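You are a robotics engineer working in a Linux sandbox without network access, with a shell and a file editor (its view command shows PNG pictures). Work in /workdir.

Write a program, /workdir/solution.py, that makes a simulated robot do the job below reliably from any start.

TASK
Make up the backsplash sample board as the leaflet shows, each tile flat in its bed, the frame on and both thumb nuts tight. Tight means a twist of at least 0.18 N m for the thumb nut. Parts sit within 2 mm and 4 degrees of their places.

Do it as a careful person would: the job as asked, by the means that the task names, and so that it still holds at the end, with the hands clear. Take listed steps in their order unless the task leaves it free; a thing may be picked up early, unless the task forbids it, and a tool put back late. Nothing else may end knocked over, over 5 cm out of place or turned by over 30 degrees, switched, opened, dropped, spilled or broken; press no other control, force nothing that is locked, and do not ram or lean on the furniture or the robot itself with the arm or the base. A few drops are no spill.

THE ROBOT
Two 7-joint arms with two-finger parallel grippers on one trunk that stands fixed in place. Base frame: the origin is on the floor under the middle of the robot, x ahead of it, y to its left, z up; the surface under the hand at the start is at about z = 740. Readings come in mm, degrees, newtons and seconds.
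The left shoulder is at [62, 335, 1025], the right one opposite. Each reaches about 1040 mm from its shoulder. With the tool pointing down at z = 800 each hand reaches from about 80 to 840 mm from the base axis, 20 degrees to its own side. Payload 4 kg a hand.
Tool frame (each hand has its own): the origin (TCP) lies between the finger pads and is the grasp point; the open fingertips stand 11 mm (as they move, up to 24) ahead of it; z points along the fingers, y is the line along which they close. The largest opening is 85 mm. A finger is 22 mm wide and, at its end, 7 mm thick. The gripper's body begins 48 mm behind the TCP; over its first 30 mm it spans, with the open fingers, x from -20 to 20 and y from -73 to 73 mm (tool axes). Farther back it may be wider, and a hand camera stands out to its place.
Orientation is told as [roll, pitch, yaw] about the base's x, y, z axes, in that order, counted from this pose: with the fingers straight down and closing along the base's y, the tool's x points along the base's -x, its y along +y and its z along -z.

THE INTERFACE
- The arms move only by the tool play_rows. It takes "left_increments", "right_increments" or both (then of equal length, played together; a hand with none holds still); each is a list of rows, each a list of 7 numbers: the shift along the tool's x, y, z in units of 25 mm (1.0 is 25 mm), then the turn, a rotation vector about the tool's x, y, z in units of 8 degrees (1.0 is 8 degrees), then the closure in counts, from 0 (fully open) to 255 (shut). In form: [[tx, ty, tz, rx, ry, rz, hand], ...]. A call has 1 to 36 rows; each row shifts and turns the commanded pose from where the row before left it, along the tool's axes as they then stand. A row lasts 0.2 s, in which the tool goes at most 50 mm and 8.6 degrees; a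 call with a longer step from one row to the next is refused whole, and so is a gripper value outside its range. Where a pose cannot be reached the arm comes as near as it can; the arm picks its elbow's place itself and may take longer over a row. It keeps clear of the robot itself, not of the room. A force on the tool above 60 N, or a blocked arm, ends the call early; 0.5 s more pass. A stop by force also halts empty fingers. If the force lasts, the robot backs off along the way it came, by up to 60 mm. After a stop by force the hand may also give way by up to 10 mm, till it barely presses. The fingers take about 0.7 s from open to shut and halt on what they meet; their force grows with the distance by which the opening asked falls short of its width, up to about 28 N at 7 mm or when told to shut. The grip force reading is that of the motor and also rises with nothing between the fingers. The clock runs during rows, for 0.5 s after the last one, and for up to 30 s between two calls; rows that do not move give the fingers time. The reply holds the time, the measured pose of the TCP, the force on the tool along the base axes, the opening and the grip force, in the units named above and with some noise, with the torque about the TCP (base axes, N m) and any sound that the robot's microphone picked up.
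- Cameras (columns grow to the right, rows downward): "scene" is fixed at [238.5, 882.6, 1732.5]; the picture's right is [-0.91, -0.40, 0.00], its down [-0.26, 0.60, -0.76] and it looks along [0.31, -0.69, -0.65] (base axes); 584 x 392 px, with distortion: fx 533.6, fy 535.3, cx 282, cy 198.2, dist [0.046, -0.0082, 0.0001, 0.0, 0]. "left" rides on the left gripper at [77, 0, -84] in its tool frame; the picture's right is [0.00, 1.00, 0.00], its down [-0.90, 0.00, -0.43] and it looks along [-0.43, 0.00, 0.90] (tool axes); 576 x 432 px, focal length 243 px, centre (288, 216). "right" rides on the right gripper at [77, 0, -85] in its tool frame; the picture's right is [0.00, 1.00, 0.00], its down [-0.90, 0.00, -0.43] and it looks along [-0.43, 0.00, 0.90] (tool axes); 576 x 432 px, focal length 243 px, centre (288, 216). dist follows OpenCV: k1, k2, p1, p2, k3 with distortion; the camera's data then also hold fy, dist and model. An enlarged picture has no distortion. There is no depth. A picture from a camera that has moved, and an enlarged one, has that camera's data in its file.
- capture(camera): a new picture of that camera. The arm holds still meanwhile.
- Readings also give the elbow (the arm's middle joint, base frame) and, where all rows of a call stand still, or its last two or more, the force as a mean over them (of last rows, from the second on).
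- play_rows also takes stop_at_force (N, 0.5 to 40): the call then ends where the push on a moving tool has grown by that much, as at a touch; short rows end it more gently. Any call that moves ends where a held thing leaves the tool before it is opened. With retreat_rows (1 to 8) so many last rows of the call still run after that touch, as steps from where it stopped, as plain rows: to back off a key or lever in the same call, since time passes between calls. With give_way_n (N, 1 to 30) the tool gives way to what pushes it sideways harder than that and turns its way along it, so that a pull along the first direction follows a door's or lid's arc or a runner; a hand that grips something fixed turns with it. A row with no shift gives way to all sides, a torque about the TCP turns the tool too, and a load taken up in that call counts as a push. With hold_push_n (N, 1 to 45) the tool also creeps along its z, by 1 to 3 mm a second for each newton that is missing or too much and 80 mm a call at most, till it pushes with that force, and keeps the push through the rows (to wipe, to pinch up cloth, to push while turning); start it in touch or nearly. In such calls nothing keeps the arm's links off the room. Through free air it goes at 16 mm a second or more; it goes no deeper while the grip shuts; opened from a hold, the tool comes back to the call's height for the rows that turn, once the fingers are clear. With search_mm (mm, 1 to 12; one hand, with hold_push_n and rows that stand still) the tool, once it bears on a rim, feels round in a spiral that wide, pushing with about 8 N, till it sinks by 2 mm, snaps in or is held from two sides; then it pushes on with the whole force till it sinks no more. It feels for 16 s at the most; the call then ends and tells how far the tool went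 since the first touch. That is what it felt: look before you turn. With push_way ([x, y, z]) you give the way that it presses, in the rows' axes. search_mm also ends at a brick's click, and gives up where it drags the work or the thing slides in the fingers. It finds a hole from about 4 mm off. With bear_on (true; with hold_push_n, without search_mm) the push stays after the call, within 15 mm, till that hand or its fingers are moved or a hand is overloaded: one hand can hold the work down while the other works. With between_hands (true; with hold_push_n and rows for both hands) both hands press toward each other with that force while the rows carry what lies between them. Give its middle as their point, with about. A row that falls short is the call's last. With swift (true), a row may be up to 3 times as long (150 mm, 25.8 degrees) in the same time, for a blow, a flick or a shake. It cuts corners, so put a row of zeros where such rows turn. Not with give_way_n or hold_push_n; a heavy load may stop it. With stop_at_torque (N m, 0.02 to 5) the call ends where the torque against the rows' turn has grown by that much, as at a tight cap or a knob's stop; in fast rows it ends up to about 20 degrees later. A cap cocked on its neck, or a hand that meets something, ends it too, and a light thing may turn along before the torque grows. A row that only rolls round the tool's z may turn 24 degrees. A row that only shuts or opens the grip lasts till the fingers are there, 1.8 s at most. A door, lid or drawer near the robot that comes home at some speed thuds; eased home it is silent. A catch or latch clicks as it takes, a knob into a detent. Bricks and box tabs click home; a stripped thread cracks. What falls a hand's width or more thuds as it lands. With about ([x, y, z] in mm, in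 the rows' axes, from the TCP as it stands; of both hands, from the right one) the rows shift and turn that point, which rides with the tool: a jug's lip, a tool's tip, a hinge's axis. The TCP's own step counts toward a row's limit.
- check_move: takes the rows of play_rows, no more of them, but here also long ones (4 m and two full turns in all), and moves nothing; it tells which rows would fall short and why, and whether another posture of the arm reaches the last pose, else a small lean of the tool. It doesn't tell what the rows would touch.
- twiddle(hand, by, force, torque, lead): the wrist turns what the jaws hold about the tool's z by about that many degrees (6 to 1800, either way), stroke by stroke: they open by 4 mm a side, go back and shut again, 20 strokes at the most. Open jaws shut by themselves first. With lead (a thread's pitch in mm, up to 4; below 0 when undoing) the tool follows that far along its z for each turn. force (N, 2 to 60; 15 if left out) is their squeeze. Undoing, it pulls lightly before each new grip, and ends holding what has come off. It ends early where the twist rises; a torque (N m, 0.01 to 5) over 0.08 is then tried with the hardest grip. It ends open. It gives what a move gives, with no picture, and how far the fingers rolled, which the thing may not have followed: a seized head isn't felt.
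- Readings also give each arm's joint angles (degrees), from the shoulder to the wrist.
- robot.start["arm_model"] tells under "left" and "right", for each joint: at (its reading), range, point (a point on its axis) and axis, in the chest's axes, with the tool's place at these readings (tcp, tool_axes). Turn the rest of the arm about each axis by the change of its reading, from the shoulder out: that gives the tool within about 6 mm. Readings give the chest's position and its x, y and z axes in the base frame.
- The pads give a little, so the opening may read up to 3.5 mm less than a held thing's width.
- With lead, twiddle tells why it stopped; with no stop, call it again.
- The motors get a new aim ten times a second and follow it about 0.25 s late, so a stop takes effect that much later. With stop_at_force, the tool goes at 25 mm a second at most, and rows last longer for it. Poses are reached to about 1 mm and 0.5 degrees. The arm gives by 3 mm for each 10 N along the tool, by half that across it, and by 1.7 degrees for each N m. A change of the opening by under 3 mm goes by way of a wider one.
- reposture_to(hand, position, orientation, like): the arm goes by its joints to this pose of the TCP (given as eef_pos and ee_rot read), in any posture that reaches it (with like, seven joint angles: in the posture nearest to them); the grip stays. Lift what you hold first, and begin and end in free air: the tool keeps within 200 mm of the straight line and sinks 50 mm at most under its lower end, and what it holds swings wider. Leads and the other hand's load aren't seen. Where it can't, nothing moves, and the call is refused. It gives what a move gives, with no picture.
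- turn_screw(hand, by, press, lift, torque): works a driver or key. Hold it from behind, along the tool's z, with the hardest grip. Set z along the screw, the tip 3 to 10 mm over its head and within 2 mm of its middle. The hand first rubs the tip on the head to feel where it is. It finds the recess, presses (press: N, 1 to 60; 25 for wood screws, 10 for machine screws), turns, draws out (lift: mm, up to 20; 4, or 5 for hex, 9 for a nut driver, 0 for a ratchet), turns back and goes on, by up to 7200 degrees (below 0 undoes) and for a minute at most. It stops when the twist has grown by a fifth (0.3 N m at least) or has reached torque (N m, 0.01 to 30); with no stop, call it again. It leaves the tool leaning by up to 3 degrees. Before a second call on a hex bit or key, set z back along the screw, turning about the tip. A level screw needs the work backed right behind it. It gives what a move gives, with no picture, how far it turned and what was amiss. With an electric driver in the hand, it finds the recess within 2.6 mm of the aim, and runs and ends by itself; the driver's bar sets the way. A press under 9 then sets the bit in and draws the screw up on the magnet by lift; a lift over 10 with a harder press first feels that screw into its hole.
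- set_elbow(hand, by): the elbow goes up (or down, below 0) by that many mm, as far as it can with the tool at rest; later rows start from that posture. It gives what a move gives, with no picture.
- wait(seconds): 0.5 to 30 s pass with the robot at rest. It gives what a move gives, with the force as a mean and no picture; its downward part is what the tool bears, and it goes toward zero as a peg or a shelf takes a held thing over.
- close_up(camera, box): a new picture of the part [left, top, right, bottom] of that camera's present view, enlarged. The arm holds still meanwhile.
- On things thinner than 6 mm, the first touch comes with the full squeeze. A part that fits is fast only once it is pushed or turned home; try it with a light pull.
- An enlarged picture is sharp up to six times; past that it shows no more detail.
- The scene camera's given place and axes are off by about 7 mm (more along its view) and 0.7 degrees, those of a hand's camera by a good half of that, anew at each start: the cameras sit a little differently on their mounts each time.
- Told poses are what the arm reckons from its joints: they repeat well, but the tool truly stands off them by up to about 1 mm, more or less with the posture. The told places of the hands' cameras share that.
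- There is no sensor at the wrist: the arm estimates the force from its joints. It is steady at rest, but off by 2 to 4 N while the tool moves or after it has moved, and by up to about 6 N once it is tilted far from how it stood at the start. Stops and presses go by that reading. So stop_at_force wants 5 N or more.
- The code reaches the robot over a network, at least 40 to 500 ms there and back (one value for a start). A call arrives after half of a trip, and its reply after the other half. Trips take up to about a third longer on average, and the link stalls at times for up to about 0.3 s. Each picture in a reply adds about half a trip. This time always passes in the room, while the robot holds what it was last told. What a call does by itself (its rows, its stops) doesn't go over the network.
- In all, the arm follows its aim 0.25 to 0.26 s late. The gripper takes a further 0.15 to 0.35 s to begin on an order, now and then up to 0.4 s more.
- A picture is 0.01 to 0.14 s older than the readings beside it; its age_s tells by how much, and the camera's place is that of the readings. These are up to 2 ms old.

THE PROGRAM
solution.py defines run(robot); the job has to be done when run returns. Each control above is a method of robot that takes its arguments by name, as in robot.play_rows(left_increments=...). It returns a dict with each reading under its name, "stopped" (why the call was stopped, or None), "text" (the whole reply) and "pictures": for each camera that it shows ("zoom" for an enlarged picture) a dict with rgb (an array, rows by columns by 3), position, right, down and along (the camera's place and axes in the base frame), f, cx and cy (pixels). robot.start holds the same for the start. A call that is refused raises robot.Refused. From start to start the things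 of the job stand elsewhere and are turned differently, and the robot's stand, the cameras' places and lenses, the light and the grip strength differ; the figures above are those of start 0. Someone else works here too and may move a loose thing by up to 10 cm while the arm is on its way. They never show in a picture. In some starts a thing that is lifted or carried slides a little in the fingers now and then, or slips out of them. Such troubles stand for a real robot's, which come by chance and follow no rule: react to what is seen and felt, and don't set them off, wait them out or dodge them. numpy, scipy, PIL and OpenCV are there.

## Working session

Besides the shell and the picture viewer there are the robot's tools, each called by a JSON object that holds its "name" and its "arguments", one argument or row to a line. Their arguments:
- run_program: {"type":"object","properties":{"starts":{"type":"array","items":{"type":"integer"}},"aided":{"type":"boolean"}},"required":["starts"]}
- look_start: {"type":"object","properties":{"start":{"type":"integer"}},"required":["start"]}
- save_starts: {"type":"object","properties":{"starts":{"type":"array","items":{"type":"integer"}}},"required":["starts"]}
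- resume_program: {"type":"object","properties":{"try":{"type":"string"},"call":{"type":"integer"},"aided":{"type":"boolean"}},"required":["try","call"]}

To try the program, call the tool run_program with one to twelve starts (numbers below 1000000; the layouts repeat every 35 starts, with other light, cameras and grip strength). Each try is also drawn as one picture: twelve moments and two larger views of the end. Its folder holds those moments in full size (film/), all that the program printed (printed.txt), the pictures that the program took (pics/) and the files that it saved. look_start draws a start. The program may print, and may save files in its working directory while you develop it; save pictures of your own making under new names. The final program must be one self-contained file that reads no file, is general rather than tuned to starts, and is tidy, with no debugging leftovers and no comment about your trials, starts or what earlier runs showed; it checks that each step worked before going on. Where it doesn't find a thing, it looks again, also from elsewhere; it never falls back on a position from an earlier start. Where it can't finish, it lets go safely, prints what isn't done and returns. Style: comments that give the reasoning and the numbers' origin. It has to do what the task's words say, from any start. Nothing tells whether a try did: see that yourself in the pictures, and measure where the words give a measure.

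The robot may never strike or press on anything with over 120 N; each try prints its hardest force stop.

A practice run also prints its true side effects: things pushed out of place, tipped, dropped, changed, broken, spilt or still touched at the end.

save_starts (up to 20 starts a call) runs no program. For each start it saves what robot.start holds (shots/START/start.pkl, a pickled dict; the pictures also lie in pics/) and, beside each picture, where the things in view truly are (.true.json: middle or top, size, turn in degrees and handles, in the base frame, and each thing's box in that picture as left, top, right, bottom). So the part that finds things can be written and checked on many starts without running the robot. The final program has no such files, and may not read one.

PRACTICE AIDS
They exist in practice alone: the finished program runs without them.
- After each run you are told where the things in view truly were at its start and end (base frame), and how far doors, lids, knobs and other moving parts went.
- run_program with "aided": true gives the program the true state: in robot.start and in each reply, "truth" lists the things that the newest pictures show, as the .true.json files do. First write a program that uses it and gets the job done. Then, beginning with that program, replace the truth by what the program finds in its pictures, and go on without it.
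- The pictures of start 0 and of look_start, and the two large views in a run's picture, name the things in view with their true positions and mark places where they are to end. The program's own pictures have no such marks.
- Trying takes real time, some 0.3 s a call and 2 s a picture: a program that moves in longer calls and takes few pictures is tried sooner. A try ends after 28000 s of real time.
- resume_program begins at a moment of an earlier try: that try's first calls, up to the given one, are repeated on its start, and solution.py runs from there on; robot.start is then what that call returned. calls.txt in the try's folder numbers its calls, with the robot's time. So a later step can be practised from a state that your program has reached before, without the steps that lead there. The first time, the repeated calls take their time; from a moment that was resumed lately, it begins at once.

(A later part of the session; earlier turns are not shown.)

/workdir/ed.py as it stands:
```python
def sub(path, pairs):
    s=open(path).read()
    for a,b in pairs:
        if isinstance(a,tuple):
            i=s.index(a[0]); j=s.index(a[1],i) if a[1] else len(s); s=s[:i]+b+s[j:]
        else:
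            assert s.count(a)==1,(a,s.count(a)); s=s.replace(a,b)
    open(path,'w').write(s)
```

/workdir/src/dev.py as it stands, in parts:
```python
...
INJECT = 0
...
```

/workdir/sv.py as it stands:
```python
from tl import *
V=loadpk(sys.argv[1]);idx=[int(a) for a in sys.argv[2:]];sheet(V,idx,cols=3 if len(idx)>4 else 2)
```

{"name": "run_program", "arguments": {
  "starts": [8,20,21,2,15,26],
  "aided": true
}}

```text
start 8: the program ran to its end; ended at 1213 s after 716 calls; force stops 0; side effects: none; picture: runs/015_start8/film.png
truly, at the start (base frame, mm): sample board middle [723.0, 239.0, 762.0], turned 89.0 degrees; travertine tile middle [574.0, 162.0, 745.0], turned 83.0 degrees; travertine tile middle [659.0, -173.0, 745.0], turned -94.0 degrees; medium slate strip middle [569.0, -139.0, 745.0], turned 100.0 degrees; short glass strip middle [782.0, -224.0, 745.0], turned 170.0 degrees; long glass strip middle [533.0, -42.0, 745.0], turned -76.0 degrees; short marble strip middle [556.0, -218.0, 745.0], turned -72.0 degrees; long glass strip middle [595.0, -31.0, 745.0], turned -83.0 degrees; medium glass strip middle [834.0, 0.0, 745.0], turned -64.0 degrees; travertine tile middle [681.0, 29.0, 745.0], turned -96.0 degrees; travertine tile middle [774.0, -152.0, 745.0], turned 178.0 degrees; sample frame middle [683.0, 516.0, 744.0], turned 1.0 degrees; thumb nut middle [530.0, 293.0, 747.0], turned -25.0 degrees; thumb nut middle [531.0, 674.0, 747.0], turned 113.0 degrees; model end wall middle [610.0, -287.0, 780.0], turned 0.0 degrees; model partition middle [610.0, -329.0, 780.0], turned 0.0 degrees
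truly, at the end (base frame, mm): sample board middle [690.0, 258.0, 762.0], turned 91.0 degrees; travertine tile middle [636.0, 204.0, 759.0], turned 91.0 degrees; travertine tile middle [745.0, 207.0, 759.0], turned -89.0 degrees; medium slate strip middle [677.0, 187.0, 759.0], turned 91.0 degrees; short glass strip middle [676.0, 244.0, 759.0], turned -89.0 degrees; long glass strip middle [674.0, 314.0, 759.0], turned -89.0 degrees; short marble strip middle [705.0, 176.0, 759.0], turned -89.0 degrees; long glass strip middle [703.0, 246.0, 759.0], turned -88.0 degrees; medium glass strip middle [702.0, 328.0, 759.0], turned -88.0 degrees; travertine tile middle [634.0, 308.0, 759.0], turned -89.0 degrees; travertine tile middle [668.0, 99.0, 761.0], turned 140.0 degrees; sample frame middle [683.0, 516.0, 744.0], turned 1.0 degrees; thumb nut middle [530.0, 293.0, 747.0], turned -25.0 degrees; thumb nut middle [531.0, 674.0, 747.0], turned 113.0 degrees; model partition middle [610.0, -329.0, 780.0], turned 0.0 degrees; model door wall middle [685.0, -413.0, 780.0], turned 0.0 degrees
Working on the travertine at (52, -54): the travertine is not where it was seen. Looking again.
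Working on the travertine at (52, -54): the board is not where it was. Looking again.
Working on the travertine at (52, -54): the board is not where it was. Looking again.
Working on the travertine at (52, -54): the left arm stopped in row 14 (left hand): the held thing left the tool; the commanded pose is now the measured one. Looking again.
Working on the travertine at (52, -54): the fingers did not come down beside the travertine. Looking again.
Working on the travertine at (52, -54): the board is not where it was. Looking again.
Not done: travertine at (52, -54); frame; nut at (-122, 0); nut at (122, 0)

start 20: the program ran to its end; ended at 1529 s after 888 calls; force stops 0; side effects: none; picture: runs/015_start20/film.png
truly, at the start (base frame, mm): sample board middle [685.0, 119.0, 762.0], turned -90.0 degrees; travertine tile middle [894.0, -102.0, 745.0], turned -141.0 degrees; travertine tile middle [665.0, -225.0, 745.0], turned -92.0 degrees; medium slate strip middle [588.0, -291.0, 745.0], turned 43.0 degrees; short glass strip middle [532.0, 100.0, 745.0], turned -166.0 degrees; long glass strip middle [538.0, -174.0, 745.0], turned -87.0 degrees; short marble strip middle [526.0, -289.0, 745.0], turned 99.0 degrees; long glass strip middle [654.0, -99.0, 745.0], turned -144.0 degrees; medium glass strip middle [531.0, 5.0, 745.0], turned 41.0 degrees; travertine tile middle [758.0, -122.0, 745.0], turned -106.0 degrees; travertine tile middle [882.0, -282.0, 745.0], turned 138.0 degrees; sample frame middle [645.0, 423.0, 744.0], turned 1.0 degrees; thumb nut middle [534.0, 248.0, 747.0], turned 140.0 degrees; thumb nut middle [545.0, 570.0, 747.0], turned -163.0 degrees; model end wall middle [610.0, -387.0, 780.0], turned 0.0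 degrees; model partition middle [610.0, -429.0, 780.0], turned 0.0 degrees
truly, at the end (base frame, mm): sample board middle [622.0, 93.0, 762.0], turned -94.0 degrees; travertine tile middle [572.0, 149.0, 759.0], turned -95.0 degrees; travertine tile middle [681.0, 140.0, 759.0], turned -94.0 degrees; medium slate strip middle [641.0, 162.0, 759.0], turned 85.0 degrees; short glass strip middle [637.0, 106.0, 759.0], turned 86.0 degrees; long glass strip middle [631.0, 36.0, 759.0], turned -94.0 degrees; short marble strip middle [615.0, 176.0, 759.0], turned 85.0 degrees; long glass strip middle [610.0, 103.0, 761.0], turned -94.0 degrees; medium glass strip middle [604.0, 24.0, 759.0], turned 86.0 degrees; travertine tile middle [672.0, 37.0, 759.0], turned -95.0 degrees; travertine tile middle [564.0, 45.0, 759.0], turned 86.0 degrees; sample frame middle [623.0, 93.0, 779.0], turned 85.0 degrees; thumb nut middle [511.0, 280.0, 747.0], turned 155.0 degrees; thumb nut middle [545.0, 570.0, 747.0], turned -163.0 degrees; model partition middle [610.0, -429.0, 780.0], turned 0.0 degrees; model end wall middle [610.0, -387.0, 780.0], turned 0.0 degrees
Working on the travertine at (-52, 54): the left arm stopped in row 9 (left hand): the held thing left the tool; the commanded pose is now the measured one. Looking again.
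Working on the long black at (-12, -13.5): the long black is not in the fingers. Looking again.
Working on the medium amber at (70, -13.5): the medium amber does not go down in its bed. Looking again.
Working on the frame: the board is not where it was. Looking again.
Working on the frame: the board is not where it was. Looking again.
Working on the frame: the frame does not go down on its bearers. Looking again.
Not done: frame; nut at (-122, 0); nut at (122, 0)

start 21: the program ran to its end; ended at 785 s after 450 calls; force stops 0; side effects: none; picture: runs/015_start21/film.png
truly, at the start (base frame, mm): sample board middle [667.0, -112.0, 762.0], turned 12.0 degrees; travertine tile middle [562.0, -532.0, 745.0], turned -149.0 degrees; travertine tile middle [831.0, -502.0, 745.0], turned -58.0 degrees; medium slate strip middle [916.0, -372.0, 745.0], turned -9.0 degrees; short glass strip middle [594.0, -299.0, 745.0], turned -89.0 degrees; long glass strip middle [501.0, -319.0, 745.0], turned -92.0 degrees; short marble strip middle [521.0, -431.0, 745.0], turned 24.0 degrees; long glass strip middle [612.0, -429.0, 745.0], turned 44.0 degrees; medium glass strip middle [547.0, -339.0, 745.0], turned -88.0 degrees; travertine tile middle [733.0, -311.0, 745.0], turned 152.0 degrees; travertine tile middle [719.0, -489.0, 745.0], turned -63.0 degrees; sample frame middle [677.0, 182.0, 744.0], turned -5.0 degrees; thumb nut middle [610.0, 326.0, 747.0], turned 88.0 degrees; thumb nut middle [822.0, 331.0, 747.0], turned -178.0 degrees
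truly, at the end (base frame, mm): sample board middle [646.0, -116.0, 762.0], turned 12.0 degrees; travertine tile middle [562.0, -532.0, 745.0], turned -149.0 degrees; travertine tile middle [831.0, -502.0, 745.0], turned -58.0 degrees; medium slate strip middle [575.0, -118.0, 759.0], turned 12.0 degrees; short glass strip middle [629.0, -106.0, 759.0], turned -168.0 degrees; long glass strip middle [697.0, -91.0, 759.0], turned -167.0 degrees; short marble strip middle [568.0, -147.0, 759.0], turned 13.0 degrees; long glass strip middle [637.0, -132.0, 759.0], turned 13.0 degrees; medium glass strip middle [546.0, -341.0, 745.0], turned -89.0 degrees; travertine tile middle [583.0, -75.0, 759.0], turned -168.0 degrees; travertine tile middle [685.0, -52.0, 759.0], turned 12.0 degrees; sample frame middle [677.0, 182.0, 744.0], turned -5.0 degrees; model end wall middle [610.0, -637.0, 780.0], turned 0.0 degrees; model partition middle [610.0, -679.0, 780.0], turned 0.0 degrees; model window wall middle [685.0, -721.0, 780.0], turned 0.0 degrees; wall holder middle [685.0, -700.0, 748.0], turned -90.0 degrees
Working on the short black at (-14, 13.5): the right arm stopped in row 6 (right hand): the held thing left the tool; the commanded pose is now the measured one. Looking again.
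Working on the short black at (-14, 13.5): the right arm stopped in row 10 (right hand): the held thing left the tool; the commanded pose is now the measured one. Looking again.
Working on the long amber at (56, 13.5): the right arm stopped in row 12 (right hand): the held thing left the tool; the commanded pose is now the measured one. Looking again.
Working on the marble at (-82, -13.5): the right arm stopped in row 6 (right hand): the held thing left the tool; the commanded pose is now the measured one. Looking again.
Working on the marble at (-82, -13.5): the right arm stopped in row 18 (right hand): the held thing left the tool; the commanded pose is now the measured one. Looking again.
Working on the medium amber at (70, -13.5): the right arm stopped in row 6 (right hand): the held thing left the tool; the commanded pose is now the measured one. Looking again.
Not done: medium amber at (70, -13.5); travertine at (-52, -54); travertine at (52, -54); frame; nut at (-122, 0); nut at (122, 0)

start 2: the program ran to its end; ended at 1564 s after 722 calls; force stops 0; side effects: none; picture: runs/015_start2/film.png
truly, at the start (base frame, mm): sample board middle [711.0, -123.0, 762.0], turned -84.0 degrees; travertine tile middle [665.0, -466.0, 745.0], turned 132.0 degrees; travertine tile middle [924.0, -345.0, 745.0], turned 152.0 degrees; medium slate strip middle [553.0, -550.0, 745.0], turned 179.0 degrees; short glass strip middle [574.0, -329.0, 745.0], turned 128.0 degrees; long glass strip middle [511.0, -430.0, 745.0], turned 90.0 degrees; short marble strip middle [716.0, -560.0, 745.0], turned 132.0 degrees; long glass strip middle [580.0, -450.0, 745.0], turned 86.0 degrees; medium glass strip middle [535.0, -222.0, 745.0], turned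 -157.0 degrees; travertine tile middle [793.0, -351.0, 745.0], turned -89.0 degrees; travertine tile middle [940.0, -488.0, 745.0], turned -159.0 degrees; sample frame middle [678.0, 170.0, 744.0], turned -3.0 degrees; thumb nut middle [729.0, 360.0, 747.0], turned 150.0 degrees; thumb nut middle [665.0, 321.0, 747.0], turned -10.0 degrees
truly, at the end (base frame, mm): sample board middle [671.0, -116.0, 762.0], turned -78.0 degrees; travertine tile middle [714.0, -54.0, 759.0], turned 102.0 degrees; travertine tile middle [608.0, -76.0, 759.0], turned 101.0 degrees; medium slate strip middle [671.0, -45.0, 759.0], turned 102.0 degrees; short glass strip middle [682.0, -99.0, 759.0], turned 102.0 degrees; long glass strip middle [696.0, -168.0, 759.0], turned 102.0 degrees; short marble strip middle [642.0, -39.0, 759.0], turned 101.0 degrees; long glass strip middle [656.0, -107.0, 759.0], turned 102.0 degrees; medium glass strip middle [673.0, -188.0, 759.0], turned -78.0 degrees; travertine tile middle [735.0, -156.0, 759.0], turned -78.0 degrees; travertine tile middle [629.0, -178.0, 759.0], turned -78.0 degrees; sample frame middle [671.0, -116.0, 769.0], turned -78.0 degrees; thumb nut middle [696.0, -236.0, 780.0], turned 122.0 degrees; thumb nut middle [647.0, 3.0, 780.0], turned -31.0 degrees; model end wall middle [610.0, -637.0, 780.0], turned 0.0 degrees; model partition middle [610.0, -679.0, 780.0], turned 0.0 degrees
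Working on the travertine at (-52, -54): the fingers did not come down beside the travertine. Looking again.
Working on the frame: the frame does not go down on its bearers. Looking again.
Working on the frame: the frame is not on the studs. Looking again.
Working on the frame: the frame is not on the studs. Looking again.
Working on the nut at (122, 0): the nut is not in the fingers. Looking again.
The board is made up: ten tiles, the frame, both nuts tight.

start 15: the program ran to its end; ended at 1281 s after 739 calls; force stops 0; side effects: none; picture: runs/015_start15/film.png
truly, at the start (base frame, mm): sample board middle [709.0, 38.0, 762.0], turned -93.0 degrees; travertine tile middle [665.0, -177.0, 745.0], turned -91.0 degrees; travertine tile middle [607.0, -328.0, 745.0], turned -88.0 degrees; medium slate strip middle [687.0, -300.0, 745.0], turned 49.0 degrees; short glass strip middle [569.0, -139.0, 745.0], turned -119.0 degrees; long glass strip middle [539.0, -324.0, 745.0], turned 98.0 degrees; short marble strip middle [551.0, -424.0, 745.0], turned -160.0 degrees; long glass strip middle [831.0, -216.0, 745.0], turned 89.0 degrees; medium glass strip middle [543.0, -12.0, 745.0], turned -135.0 degrees; travertine tile middle [768.0, -176.0, 745.0], turned -91.0 degrees; travertine tile middle [745.0, -384.0, 745.0], turned -3.0 degrees; sample frame middle [666.0, 308.0, 744.0], turned 2.0 degrees; thumb nut middle [654.0, 472.0, 747.0], turned -83.0 degrees; thumb nut middle [522.0, 455.0, 747.0], turned -107.0 degrees; model end wall middle [610.0, -487.0, 780.0], turned 0.0 degrees; model partition middle [610.0, -529.0, 780.0], turned 0.0 degrees
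truly, at the end (base frame, mm): sample board middle [645.0, 31.0, 762.0], turned -98.0 degrees; travertine tile middle [706.0, 75.0, 759.0], turned -98.0 degrees; travertine tile middle [691.0, -27.0, 759.0], turned -98.0 degrees; medium slate strip middle [668.0, 99.0, 759.0], turned 82.0 degrees; short glass strip middle [660.0, 43.0, 759.0], turned -98.0 degrees; long glass strip middle [651.0, -26.0, 759.0], turned 82.0 degrees; short marble strip middle [643.0, 115.0, 759.0], turned -98.0 degrees; long glass strip middle [633.0, 46.0, 759.0], turned 82.0 degrees; medium glass strip middle [621.0, -36.0, 759.0], turned -98.0 degrees; travertine tile middle [598.0, 90.0, 759.0], turned -98.0 degrees; travertine tile middle [584.0, -13.0, 759.0], turned 82.0 degrees; sample frame middle [640.0, 36.0, 788.0], turned 81.0 degrees; thumb nut middle [522.0, 455.0, 747.0], turned -107.0 degrees; model partition middle [610.0, -529.0, 780.0], turned 0.0 degrees; model end wall middle [610.0, -487.0, 780.0], turned 0.0 degrees; model window wall middle [685.0, -571.0, 780.0], turned 0.0 degrees
Working on the frame: the board is not where it was. Looking again.
Working on the frame: the board is not where it was. Looking again.
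Working on the frame: the frame is not on the studs. Looking again.
Working on the frame: the board is not where it was. Looking again.
Working on the frame: the board is not where it was. Looking again.
Working on the frame: the board is not where it was. Looking again.
Not done: frame; nut at (-122, 0); nut at (122, 0)

start 26: the program ran to its end; ended at 1645 s after 657 calls; force stops 0; side effects: none; picture: runs/015_start26/film.png
truly, at the start (base frame, mm): sample board middle [658.0, -178.0, 762.0], turned 91.0 degrees; travertine tile middle [713.0, -403.0, 745.0], turned -88.0 degrees; travertine tile middle [745.0, -543.0, 745.0], turned -77.0 degrees; medium slate strip middle [651.0, -555.0, 745.0], turned -106.0 degrees; short glass strip middle [901.0, -595.0, 745.0], turned 148.0 degrees; long glass strip middle [573.0, -499.0, 745.0], turned -89.0 degrees; short marble strip middle [592.0, -618.0, 745.0], turned -56.0 degrees; long glass strip middle [641.0, -439.0, 745.0], turned -72.0 degrees; medium glass strip middle [573.0, -370.0, 745.0], turned -121.0 degrees; travertine tile middle [844.0, -350.0, 745.0], turned 51.0 degrees; travertine tile middle [920.0, -519.0, 745.0], turned 162.0 degrees; sample frame middle [717.0, 80.0, 744.0], turned 0.0 degrees; thumb nut middle [739.0, 238.0, 747.0], turned -20.0 degrees; thumb nut middle [656.0, 259.0, 747.0], turned 66.0 degrees; model end wall middle [660.0, -687.0, 780.0], turned 0.0 degrees
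truly, at the end (base frame, mm): sample board middle [629.0, -165.0, 762.0], turned 94.0 degrees; travertine tile middle [579.0, -220.0, 759.0], turned -86.0 degrees; travertine tile middle [687.0, -213.0, 759.0], turned -86.0 degrees; medium slate strip middle [621.0, -236.0, 759.0], turned -86.0 degrees; short glass strip middle [617.0, -179.0, 759.0], turned 94.0 degrees; long glass strip middle [612.0, -110.0, 759.0], turned -86.0 degrees; short marble strip middle [648.0, -246.0, 759.0], turned -86.0 degrees; long glass strip middle [643.0, -176.0, 759.0], turned -86.0 degrees; medium glass strip middle [637.0, -94.0, 759.0], turned -86.0 degrees; travertine tile middle [571.0, -118.0, 759.0], turned 94.0 degrees; travertine tile middle [680.0, -109.0, 759.0], turned 94.0 degrees; sample frame middle [629.0, -164.0, 769.0], turned 94.0 degrees; thumb nut middle [638.0, -287.0, 780.0], turned -49.0 degrees; thumb nut middle [621.0, -43.0, 780.0], turned 43.0 degrees; model end wall middle [660.0, -687.0, 780.0], turned 0.0 degrees; model partition middle [660.0, -729.0, 780.0], turned 0.0 degrees
Working on the long amber at (56, 13.5): the right arm stopped in row 10 (right hand): the held thing left the tool; the commanded pose is now the measured one. Looking again.
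Working on the medium amber at (70, -13.5): no medium amber is in sight. Looking again.
Working on the travertine at (52, -54): the right arm stopped in row 12 (right hand): the held thing left the tool; the commanded pose is now the measured one. Looking again.
Working on the travertine at (52, -54): the travertine is not where it was seen. Looking again.
The board is made up: ten tiles, the frame, both nuts tight.
```

```bash
cd /workdir
grep -E "TROUBLE|picked|seek|left the tool|> (lay_tile|slide|transfer)|press|TRUTH" runs/015_start21/log.txt | cut -c1-200
```

```text
[68 153s] picked ground -0.27 o 50.0 held [ 0.    0.   26.67] j [0.5, 65.7, -2.6, 47.4, 2.6, 67.0, -30.7]
[68 153s] > lay_tile right [travertine,-52,54]
[83 173s]   press -0.6
[84 175s] TRUTH ('travertine', -52, 54) [754.0, 764.0] 0 [0.1 1.2]
[95 190s] picked ground -0.22 o 50.0 held [ 0.    0.   25.52] j [-11.2, 66.4, 7.7, 45.8, -7.6, 68.2, -46.6]
[95 190s] > lay_tile right [travertine,52,54]
[114 215s]   press -0.7
[115 217s] TRUTH ('travertine', 52, 54) [754.0, 764.0] 0 [0.4 1.7]
[115 217s] > slide right slate@[916, -374, 740]/172 [-170.0, 0.0, 0.0]
[135 252s] picked ground -0.07 o 22.8 held [ 0.    0.   29.27] j [-4.3, 68.4, -1.2, 40.6, 1.2, 71.1, -4.9]
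[135 252s] > lay_tile right [slate,-70,13.50]
[159 281s]   press -0.7
[160 282s] TRUTH ('slate', -70, 13.5) [754.0, 764.0] 0 [-0.2  0.5]
[168 295s] picked ground -0.17 o 22.8 held [ 0.    0.   29.27] j [14.0, 49.3, 18.8, 87.8, -19.9, 46.3, -77.0]
[168 295s] > lay_tile right [short black,-14,13.50]
[169 298s]  ! play_rows [593.3, -300.3, 793.7] 0.0 stopped in row 6 (right hand): the held thing left the tool; the commanded pose is now the measured one 
[169 298s]  TROUBLE the right arm stopped in row 6 (right hand): the held thing left the tool; the commanded pose is now the measured one
[176 309s]   seek short black@[593, -300, 764]/91 -> [580.2, -302.0, 738.2] y89.9 t5.3 [([582.0, -300.0, 745.0], -90.0, 0)]
[198 361s] picked ground -0.13 o 22.8 held [ 0.    0.   28.93] j [-10.8, 50.2, -23.1, 89.4, 24.6, 45.5, 67.2]
[198 361s] > lay_tile right [short black,-14,13.50]
[200 366s]  ! play_rows [609.1, -187.6, 803.0] 0.0 stopped in row 10 (right hand): the held thing left the tool; the commanded pose is now the measured one 
[200 366s]  TROUBLE the right arm stopped in row 10 (right hand): the held thing left the tool; the commanded pose is now the measured one
[208 376s]   seek short black@[609, -188, 774]/44 -> [589.9, -174.9, 750.4] y18.2 t6.9 [([590.0, -174.0, 759.0], -162.0, 0)]
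[232 430s] picked ground 12.55 o 22.8 held [-0.01  0.   29.36] j [9.8, 49.4, -10.9, 83.2, 10.6, 47.9, -6.2]
[232 430s] > lay_tile right [short black,-14,13.50]
[252 451s]   press -0.6
[253 453s] TRUTH ('short black', -14, 13.5) [754.0, 764.0] 0 [0.  1.7]
[260 464s] picked ground -0.17 o 22.8 held [ 0.    0.   28.57] j [-15.0, 43.7, -24.3, 106.5, 28.9, 36.1, 60.4]
[260 464s] > lay_tile right [long amber,56,13.50]
[262 469s]  ! play_rows [609.4, -194.9, 802.3] 0.0 stopped in row 12 (right hand): the held thing left the tool; the commanded pose is now the measured one 
[262 469s]  TROUBLE the right arm stopped in row 12 (right hand): the held thing left the tool; the commanded pose is now the measured one
[270 479s]   seek long amber@[609, -195, 774]/46 -> [556.1, -261.9, 747.2] y58.2 t13.2 [([557.0, -262.0, 754.0], -122.0, 13)]
[292 529s] picked ground 7.71 o 22.8 held [ 0.   -0.   28.97] j [-17.0, 50.7, -27.1, 90.8, 10.7, 45.4, 49.6]
[292 529s] > lay_tile right [long amber,56,13.50]
[319 558s]   press -0.5
[320 559s] TRUTH ('long amber', 56, 13.5) [754.0, 764.0] 0 [-0.2  1.5]
[329 572s] picked ground -0.07 o 22.8 held [ 0.    0.   29.47] j [-17.8, 43.5, -8.0, 100.5, 9.4, 36.9, 28.1]
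[329 572s] > lay_tile right [marble,-82,-13.50]
[330 574s]  ! play_rows [520.0, -431.9, 792.8] 0.0 stopped in row 6 (right hand): the held thing left the tool; the commanded pose is now the measured one 
[330 574s]  TROUBLE the right arm stopped in row 6 (right hand): the held thing left the tool; the commanded pose is now the measured one
[337 584s]   seek marble@[520, -432, 763]/24 -> [521.7, -436.2, 739.7] y14.5 t4.0 [([522.0, -435.0, 745.0], 15.0, 0)]
[360 638s] picked ground 0.07 o 22.8 held [ 0.    0.   28.63] j [-18.4, 43.6, -7.8, 100.4, 8.7, 36.6, 20.1]
[360 638s] > lay_tile right [marble,-82,-13.50]
[362 645s]  ! play_rows [567.7, -147.5, 824.6] 0.0 stopped in row 18 (right hand): the held thing left the tool; the commanded pose is now the measured one 
[362 645s]  TROUBLE the right arm stopped in row 18 (right hand): the held thing left the tool; the commanded pose is now the measured one
[368 652s]   seek marble@[568, -147, 796]/12 -> [567.1, -144.5, 755.7] y12.1 t18.7 [([629.0, -106.0, 759.0], -169.0, 0), ([567.0, -144.0, 761.0], 12.0, 168)]
[391 703s] picked ground 14.65 o 22.8 held [ 0.24  0.51 31.77] j [3.8, 51.8, -17.7, 80.1, 4.0, 53.3, -6.2]
[391 703s] > lay_tile right [marble,-82,-13.50]
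[408 722s]   press -0.7
[409 723s] TRUTH ('marble', -82, -13.5) [754.0, 764.0] 180 [-0.1  1.6]
[417 735s] picked ground 0.07 o 22.8 held [ 0.    0.   29.53] j [-19.9, 52.4, -17.1, 81.1, 18.0, 48.7, 40.8]
[417 735s] > lay_tile right [long black,-12,-13.50]
[435 759s]   press -0.3
[436 760s] TRUTH ('long black', -12, -13.5) [754.0, 764.0] 0 [0.3 1.6]
[444 773s] picked ground -0.17 o 22.8 held [ 0.    0.   28.67] j [8.8, 44.7, 16.0, 98.5, -17.5, 39.3, -72.3]
[444 773s] > lay_tile right [medium amber,70,-13.50]
[445 775s]  ! play_rows [545.4, -342.0, 793.1] 0.0 stopped in row 6 (right hand): the held thing left the tool; the commanded pose is now the measured one 
[445 775s]  TROUBLE the right arm stopped in row 6 (right hand): the held thing left the tool; the commanded pose is now the measured one
```

```bash
cd /workdir && for s in 8 20 2 15 26; do echo == $s; grep -hE "picked" runs/015_start$s/log.txt | awk '{printf "%s/%s ", $5, $7}'; echo; grep -h "press" runs/015_start$s/log.txt | awk '{printf "%s ", $4}'; echo; grep -h settled runs/015_start$s/log.txt | sed 's/.*settled//' | tr -d '\n' | tr -s ' '; echo; done
```

```text
== 8
0.73/50.0 0.27/50.0 0.83/50.0 0.63/22.9 -0.02/50.0 -0.02/22.9 0.93/23.2 0.63/22.9 -0.07/22.9 0.73/23.2 0.63/22.9 0.7/50.0 0.86/22.9 0.68/50.0 -0.07/50.0 0.78/50.0 0.73/50.0 0.78/50.0 15.1/50.0 
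0.2 0.3 0.3 0.4 0.2 0.3 0.4 0.2 0.3 
 [ 0.12 0.83 -0.47 -0.11 -0.03 -0.26] [-0.07 -0.22 -0.16 -0.22 -0.17 0.22] [ 0.03 -0.39 -0.41 0.47 0.08 0.03] [ 0.05 0.7 -0.98 -1.1 -0.17 0.07] [-0.41 -0.28 -0.47 0.73 0.17 0.04] [ 0.28 -0.14 -0.32 0.15 0.26 0.09] [ 0.04 -0.24 -0.34 0.43 0.11 0.22] [-0.07 -0.07 -0.58 -0.07 -0.23 -0.02] [ 0.02 -0.21 -0.53 -0.1 0.01 0.08]
== 20
-0.06/22.8 -0.36/22.8 0.08/24.8 -0.32/25.5 -0.06/22.8 -0.35/50.0 -0.32/50.0 -0.27/50.0 -0.25/50.0 0.07/22.8 -0.06/23.1 -0.16/22.8 -0.03/22.8 0.04/22.8 -0.06/22.8 -0.06/22.8 -0.23/22.8 -0.23/23.1 -0.15/50.0 -0.35/50.0 -0.05/50.0 -0.17/19.9 -0.14/19.9 -0.24/19.9 
-0.6 -0.6 -0.6 -0.6 -0.4 -0.6 3.4 1.4 7.6 9.5 9.2 9.5 9.3 9.3 8.1 -0.4 1.7 -0.8 1.9 -0.4 19.4 19.2 20.3 20.5 
 [0.14 0.04 0.45 0.13 0. 0.26] [-0.13 -0.25 -0.02 0.24 0.46 -0.09] [ 0.03 -0.18 0.03 0.06 0.28 -0.16] [ 0.22 -0.09 0.38 -0.14 -0.17 0.03] [ 0.03 0.01 0.61 0.14 -0.2 -0.18] [ 0.1 -0.2 -0.27 -0.32 -0.12 0.17] [-0.36 -0.17 -0.29 0.04 -0.02 0.14] [-0.03 0.21 -0.3 -0.14 -0.29 -0.14] [ 0.08 -0.67 0.1 1.11 -0.07 0.02] [-0.54 0.68 -0.47 -0.34 0.56 -0.27] [ 0.16 -0.23 0.05 0.01 0.24 0.09]
== 2
0.22/22.8 0.0/49.9 -0.1/49.9 -0.16/22.8 -0.14/22.8 -0.06/22.8 0.14/22.8 -0.26/23.2 -0.06/22.8 -0.2/49.9 -0.2/49.9 -0.13/19.9 43.64/19.9 -0.22/25.6 0.02/25.2 -0.12/24.8 -0.08/24.8 
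-0.4 -0.5 -0.5 -0.4 -0.4 -0.4 -0.4 -0.3 -0.2 -0.6 14.1 21.3 25.8 21.7 10.1 
 [ 0.07 0.18 0.01 -0.34 -0.17 0.08] [ 0.31 -0.13 -0.15 -0.11 0.22 0.04] [-0.58 0.14 0.3 0.17 0.02 0.19] [-0.18 -0.16 -0.05 -0.09 -0.06 -0.14] [ 0.17 -0.23 0.03 -0.16 -0.12 -0.04] [ 0.59 -0.19 0.21 0.03 0.22 0.21] [-0.21 0.06 -0.33 -0. -0.1 -0.23] [-0.04 -0.19 0.04 0.11 0.08 -0.28] [-0.05 -0.46 0.11 0.15 -0.13 0.04] [ 0.08 0.09 -0.34 -0.12 0.3 -0.04] [ 0.32 -0. -0.27 0.09 0.29 0.02] [-0.25 0.3 -0.4 0.34 -0.3 0.16] [ 0.22 0.08 -0.23 -0.19 -0.14 -0. ] [ 0.16 -0.28 0.22 0.19 -0.47 -0.3 ]
== 15
-0.07/22.8 -0.07/22.8 -0.18/22.8 -0.07/50.0 -0.17/50.0 -0.02/50.0 0.13/22.8 -0.17/22.8 -0.27/22.8 -0.07/23.2 0.13/22.8 -0.07/22.8 0.02/22.8 -0.27/23.2 -0.12/50.0 -0.2/50.0 -0.08/20.0 -0.28/20.0 -0.24/20.0 44.23/20.0 44.31/20.0 43.85/20.0 
-0.6 -0.4 -0.7 -0.7 -0.5 -0.7 1.9 2.1 -0.6 -0.6 -0.4 -0.4 
 [-0.32 -0.06 -0.24 -0.07 0.19 0.11] [ 0.11 -0.08 -0.06 0.15 0.03 -0.24] [-0.15 -0.15 -0.04 0.01 -0.04 -0. ] [ 0.1 -0.17 -0.02 0.22 0.09 0.22] [-0.25 0.2 -0.61 -0.07 0.41 0.12] [-0.46 0.23 0.29 0.02 0.01 0.1 ] [ 0.23 -0.36 -0.03 -0.08 -0.01 -0.04] [-0.3 0.2 -0.22 -0.1 -0.04 -0.22] [-0.02 0.05 -0.41 -0.12 0.01 0.14] [-0.08 -0.15 0.18 0.16 -0.17 0.11] [-0.38 0.19 -0.46 -0.06 -0.02 -0.02]
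== 26
0.23/50.1 -0.02/50.1 0.33/22.7 0.33/22.7 0.03/22.7 6.3/23.2 0.23/23.2 0.13/22.7 0.08/22.7 0.1/50.1 0.03/50.1 0.13/50.1 -0.12/19.9 -0.28/26.0 0.09/26.0 -0.11/25.2 
-0.3 -0.4 -0.3 -0.2 -0.5 -0.2 2.2 -0.3 -0.2 -0.3 -0.2 
 [ 0.02 -0.17 0.1 -0.13 -0.13 0.03] [ 0.17 0.42 0.03 0.23 0.08 -0.03] [0.16 0.22 0.06 0.06 0.11 0.02] [-0.63 -0.25 -0.65 -0.28 0.31 0.17] [ 0.14 0.03 0.19 -0.15 0.18 -0.08] [ 0.55 0.21 -0.23 -0.37 -0.34 -0.25] [ 0.09 -0.23 -0.19 -0.38 -0.34 0.24] [-0.2 -0.23 -0.23 -0.18 -0.21 -0.26] [-0.03 0.14 0.35 -0.4 0.34 0.05] [-0.31 0.22 -0.26 -0.25 -0.27 0.25] [ 0.21 0.23 0.02 0.14 -0.1 -0.26] [-0.44 -0.48 -0.14 -0.04 0.01 0.05] [-0.23 -0.32 0.32 -0.17 -0.07 0.13]
```

```bash
cd /workdir && ls && wc -l src/* && cat build.sh && cat src/a_core.py
```

```text
ba0.py
ba1.py
build.sh
cands.pkl
ed.py
exp1.py
exp2.py
exp3.py
lay.py
lib0.py
mont.py
mounts11.pkl
pics
q0.pkl
runs
sheet.py
shots
solution.py
src
src_old
src_v1
start0
sv.py
t1.py
t10.py
t11.py
t12.py
t13.py
t2.py
t3.py
t4.py
t5.py
t6.py
t7.py
t8.py
t9.py
tab.py
tl.py
  293 src/a_core.py
  179 src/b_model.py
  165 src/c_edges.py
  197 src/d_survey.py
   98 src/dev.py
  217 src/e_plan.py
  684 src/f_job.py
 1833 total
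#!/bin/bash
cd /workdir
if [ "$1" = final ]; then cat src/[a-z]_*.py > solution.py; else cat src/[a-z]_*.py src/dev.py $1 > solution.py; fi
python3 -m pyflakes solution.py 2>/dev/null | head; python3 -c "import ast;ast.parse(open('solution.py').read())"
cd /tmp && python3 -c "import runpy;runpy.run_path(\"/workdir/solution.py\")"
"""Makes up the backsplash sample board: ten tiles in the leaflet's order, the frame, two thumb nuts.

Everything is measured with the hand cameras, by fitting the parts' known edges to the pictures. The job runs as a
loop of single actions, each planned afresh from what lies where. When a check fails, the hands let go, the table is
surveyed again and the loop goes on from what is then seen. Lengths are in mm, angles in degrees.
"""

from contextlib import suppress

import cv2
import numpy as np
from scipy.optimize import least_squares
from scipy.spatial.transform import Rotation


class Trouble(Exception):
    """A step did not work out; the caller may look again and retry."""


# ---------------------------------------------------------------- geometry

UP = np.array([0.0, 0.0, 1.0])
TOOL_DOWN = np.diag([-1.0, 1.0, -1.0])  # the tool's axes at roll, pitch and yaw 0


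def unit(v):
    v = np.asarray(v, float)
    return v / max(np.linalg.norm(v), 1e-9)


def spin(vector):
    """Rotation matrix of a rotation vector."""
    return Rotation.from_rotvec(np.radians(np.asarray(vector, float))).as_matrix()


def rot_z(degrees):
    return spin([0, 0, degrees])


def heading(degrees):
    return np.array([np.cos(np.radians(degrees)), np.sin(np.radians(degrees)), 0.0])


def azimuth(v):
    return float(np.degrees(np.arctan2(v[1], v[0])))


def wrap(degrees, period=360.0):
    return (degrees + period / 2) % period - period / 2


def at_height(p, z):
    return np.array([p[0], p[1], z], float)


def gap_xy(a, b):
    return np.linalg.norm((np.asarray(a) - b)[..., :2], axis=-1)


class Pose:
    """A rigid placement: origin p and axes R (columns)."""

    def __init__(self, p, R=None):
        self.p = np.array(p, float)
        self.R = np.eye(3) if R is None else np.array(R, float)

    def __matmul__(self, other):
        return Pose(self.p + self.R @ other.p, self.R @ other.R)

    def __call__(self, points):
        return np.asarray(points, float) @ self.R.T + self.p

    def inverse(self):
        return Pose(-self.R.T @ self.p, self.R.T)

    def turned(self, degrees):
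        """Turned about its own z."""
        return Pose(self.p, self.R @ rot_z(degrees))

    def shifted(self, by):
        return Pose(self.p + by, self.R)

    def raised(self, by):
        return self.shifted(UP * by)

    def at(self, z):
        return Pose(at_height(self.p, z), self.R)

    def nudged(self, q):
        """Shifted by q[:3] and turned by q[3:] in its own axes."""
        return self @ Pose(q[:3], spin(q[3:6]))

    def offset_to(self, other):
        """The inverse of nudged."""
        d = self.inverse() @ other
        return np.r_[d.p, np.degrees(Rotation.from_matrix(d.R).as_rotvec())]

    @property
    def yaw(self):
        return azimuth(self.R[:, 0])

    @property
    def tilt(self):
        return float(np.degrees(np.arccos(min(1.0, abs(self.R[2, 2])))))


def flat(p, yaw):
    return Pose(p, rot_z(yaw))


def tool_axes(yaw, lean=(0, 0, 0)):
    """Fingers down, turned by yaw, then leant by a level rotation vector."""
    return spin(lean) @ rot_z(yaw) @ TOOL_DOWN


def yaw_and_lean(R):
    """The inverse of tool_axes. The yaw runs from 0 to 360, because the wrists' ranges are centred on 180."""
    axis = np.cross(UP, -R[:, 2])
    lean = unit(axis) * np.degrees(np.arctan2(np.linalg.norm(axis), -R[2, 2]))
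    return azimuth((spin(-lean) @ R @ TOOL_DOWN)[:, 0]) % 360, lean


# ---------------------------------------------------------------- the hands and their cameras

# The hand camera as the robot's data give it: its place on the tool, looking 25.5 degrees towards the fingers.
CAMERA_PITCH = np.radians(25.5)
MOUNT = Pose([77, 0, -85], np.array([[0, 1, 0],
                                     [-np.cos(CAMERA_PITCH), 0, -np.sin(CAMERA_PITCH)],
                                     [-np.sin(CAMERA_PITCH), 0, np.cos(CAMERA_PITCH)]]).T)
PICTURE = np.array([576.0, 432.0])


def camera_pose(picture):
    u, _, vt = np.linalg.svd(np.array([picture[k] for k in ("right", "down", "along")], float).T)
    return Pose(picture["position"], u @ vt)


class View:
    """One picture with the pose of the camera and of the tool that carries it."""

    def __init__(self, picture, tool, mount, opening):
        self.rgb = np.asarray(picture["rgb"])
        # The darks are lifted, so that an edge counts alike in sun and shade.
        self.tones = cv2.GaussianBlur(128 * np.log1p(self.rgb.astype(np.float32) / 40), (0, 0), 0.7)
        self.f = float(picture["f"])
        self.centre = np.array([picture["cx"], picture["cy"]], float) - 0.5
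        self.tool = tool
        self.camera = tool @ mount
        self.opening = opening

    def project(self, points, camera=None):
        q = (camera or self.camera).inverse()(points)
        return self.centre + self.f * q[..., :2] / np.maximum(q[..., 2:], 1.0)

    def inside(self, uv, margin):
        return ((uv > margin) & (uv < np.array(self.rgb.shape[1::-1]) - 1 - margin)).all(-1)

    def middle_at(self, z):
        """Where the middle of the picture meets the level z."""
        ray = self.camera.R @ np.r_[(np.array(self.rgb.shape[1::-1]) / 2 - self.centre) / self.f, 1]
        return self.camera.p + ray * (z - self.camera.p[2]) / ray[2]


class Hand:
    """One arm, moved by absolute poses. aim mirrors the robot's commanded pose, from which the rows count."""

    def __init__(self, robot, name):
        self.robot, self.name = robot, name
        self.side = 1 if name == "left" else -1
        self.reading = robot.start
        chest = Pose(robot.start["chest position"], np.array(robot.start["chest axes"], float).T)
        self.shoulder = chest(robot.start["arm_model"][name]["point"][1])
        self.aim = self.pose
        self.closure = 0
        self.mount = MOUNT
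        picture = robot.start["pictures"][name]
        self.f = float(picture["f"])
        # A picture's camera pose tells the tool's pose more finely than the readings, but with a steady offset.
        self.bias = self.pose.p - (camera_pose(picture) @ MOUNT.inverse()).p
        self.load = None  # the part in the fingers; its pose stays that from which it was picked
        self.held = None  # its pose in the tool's axes

    @property
    def pose(self):
        turn = Rotation.from_euler("xyz", self.reading[self.name + "_ee_rot"], degrees=True)
        return Pose(self.reading[self.name + "_eef_pos"], turn.as_matrix() @ TOOL_DOWN)

    @property
    def opening(self):
        return float(self.reading[self.name + "_opening"])

    @property
    def tips(self):
        """The height of the fingertips."""
        return self.pose([0, 0, tip_reach(self.opening)])[2]

    @staticmethod
    def waypoints(start, goal, step, turn=8.0, ease=True):
        """Poses along a straight way, at most step and turn apart; the yaw never passes the wrist's stop."""
        (yaw0, lean0), (yaw1, lean1) = yaw_and_lean(start.R), yaw_and_lean(goal.R)
        rows = max(np.linalg.norm(goal.p - start.p) / step, (abs(yaw1 - yaw0) + np.linalg.norm(lean1 - lean0)) / turn)
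        pace = np.ones(max(1, int(np.ceil(rows))))
        if ease and rows > 1:
            pace = np.r_[0.35, 0.7, pace[1:], 0.7, 0.35]
        return [Pose(start.p + s * (goal.p - start.p), tool_axes(yaw0 + s * (yaw1 - yaw0), lean0 + s * (lean1 - lean0)))
                for s in np.cumsum(pace) / pace.sum()]

    def play(self, poses, **options):
        """Run through these poses, a row each. Returns why the robot stopped, if it did."""
        for first in range(0, len(poses), 36):
            way = [self.aim] + poses[first:first + 36]
            steps = [a.offset_to(b) for a, b in zip(way, way[1:])]
            rows = [np.r_[q[:3] / 25, q[3:] / 8].tolist() + [self.closure] for q in steps]
            self.reading = self.robot.play_rows(**{self.name + "_increments": rows}, **options)
            self.aim = way[-1]
            if self.reading["stopped"]:
                # The robot leaves its commanded pose on the rows' line, as far along as the tool got.
                now = self.pose
                line = [a.nudged(q * s) for a, q in zip(way, steps) for s in np.linspace(0, 1, 11)]
                nearest = min(line, key=lambda pose: np.linalg.norm(pose.offset_to(now)))
                self.aim = nearest if np.linalg.norm(nearest.offset_to(now)) < 2 else now
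                return self.reading["stopped"]
        return None

    def follow(self, poses):
        stopped = self.play(poses)
        if stopped:
            raise Trouble(f"the {self.name} arm {stopped}")

    def go(self, *goals, step=45.0, turn=8.0):
        """Move through free air, by straight ways."""
        for _ in range(3):
            self.follow([pose for a, b in zip((self.aim,) + goals, goals) for pose in self.waypoints(a, b, step, turn)])
            if np.abs(self.aim.offset_to(self.pose)).max() < 1.6:
                return
            # Joint friction accounts for less than that, so the commanded pose was not where it was thought to be.
            self.aim, goals = self.pose, goals[-1:]
        if np.abs(goals[-1].offset_to(self.pose)).max() > 4:
            raise Trouble(f"the {self.name} arm cannot reach its goal")

    def settle(self, goal, within=0.3, tries=4):
        """Joint friction leaves the tool some 0.5 mm short, so the aim is led on by part of what is missing.

        A lean of some tenths of a degree is left alone: a wrist joint that breaks free throws the tool by a millimetre.
        """
        for attempt in range(tries):
            miss = self.pose.offset_to(goal) * [1, 1, 1, 0, 0, 1]
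            if np.abs(miss * [1, 1, 0.4, 0, 0, 0.8]).max() <= within * (1 + 0.15 * attempt):
                break
            self.play([self.aim.nudged(0.65 * miss)])

    def feel(self, lowest, expected=-np.inf, step=2.0):
        """Go down gently till the tool bears on something, at most to the TCP height lowest. Tells whether it bears.

        The force reading wanders by some newtons, so a stop above the expected height counts only when it repeats.
        """
        last = np.inf
        while self.play(self.waypoints(self.aim, self.aim.at(lowest), step, ease=False), stop_at_force=6):
            height = self.pose.p[2]
            if height < expected or height > last - 0.7:
                return True
            last = height
        return False

    def grip(self, closure):
        self.closure = closure
        self.play([self.aim])

    def unwind(self, pose):
        """Go by the joints to an elbow-up posture whose last joint is mid-range at yaw 180."""
        bearing = azimuth(pose.p - self.shoulder)
        like = [-self.side * bearing, 30, 0, 75, 0, 75, self.side * (180 + bearing - yaw_and_lean(pose.R)[0])]
        turn = Rotation.from_matrix(pose.R @ TOOL_DOWN).as_euler("xyz", degrees=True)
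        self.reading = self.robot.reposture_to(hand=self.name, position=pose.p.tolist(), orientation=turn.tolist(),
                                               like=[float(v) for v in like])
        self.aim = self.pose

    def look(self, points=None):
        """A picture, enlarged as far as it can be with these points in it; past six times it would gain nothing."""
        box = None
        if points is not None:
            q = (self.pose @ self.mount).inverse()(points)
            uv = np.clip(PICTURE / 2 + self.f * q[:, :2] / np.maximum(q[:, 2:], 1.0), 0, PICTURE)
            share = max(1 / 6, (np.ptp(uv, axis=0) / PICTURE).max())
            if share < 0.9:
                half = share * PICTURE / 2
                middle = np.clip((uv.min(0) + uv.max(0)) / 2, half, PICTURE - half)
                box = [int(round(v)) for v in np.r_[middle - half, middle + half]]
        if box:
            picture = self.robot.close_up(camera=self.name, box=box)["pictures"]["zoom"]
        else:
            picture = self.robot.capture(camera=self.name)["pictures"][self.name]
        return View(picture, (camera_pose(picture) @ MOUNT.inverse()).shifted(self.bias), self.mount, self.opening)
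```

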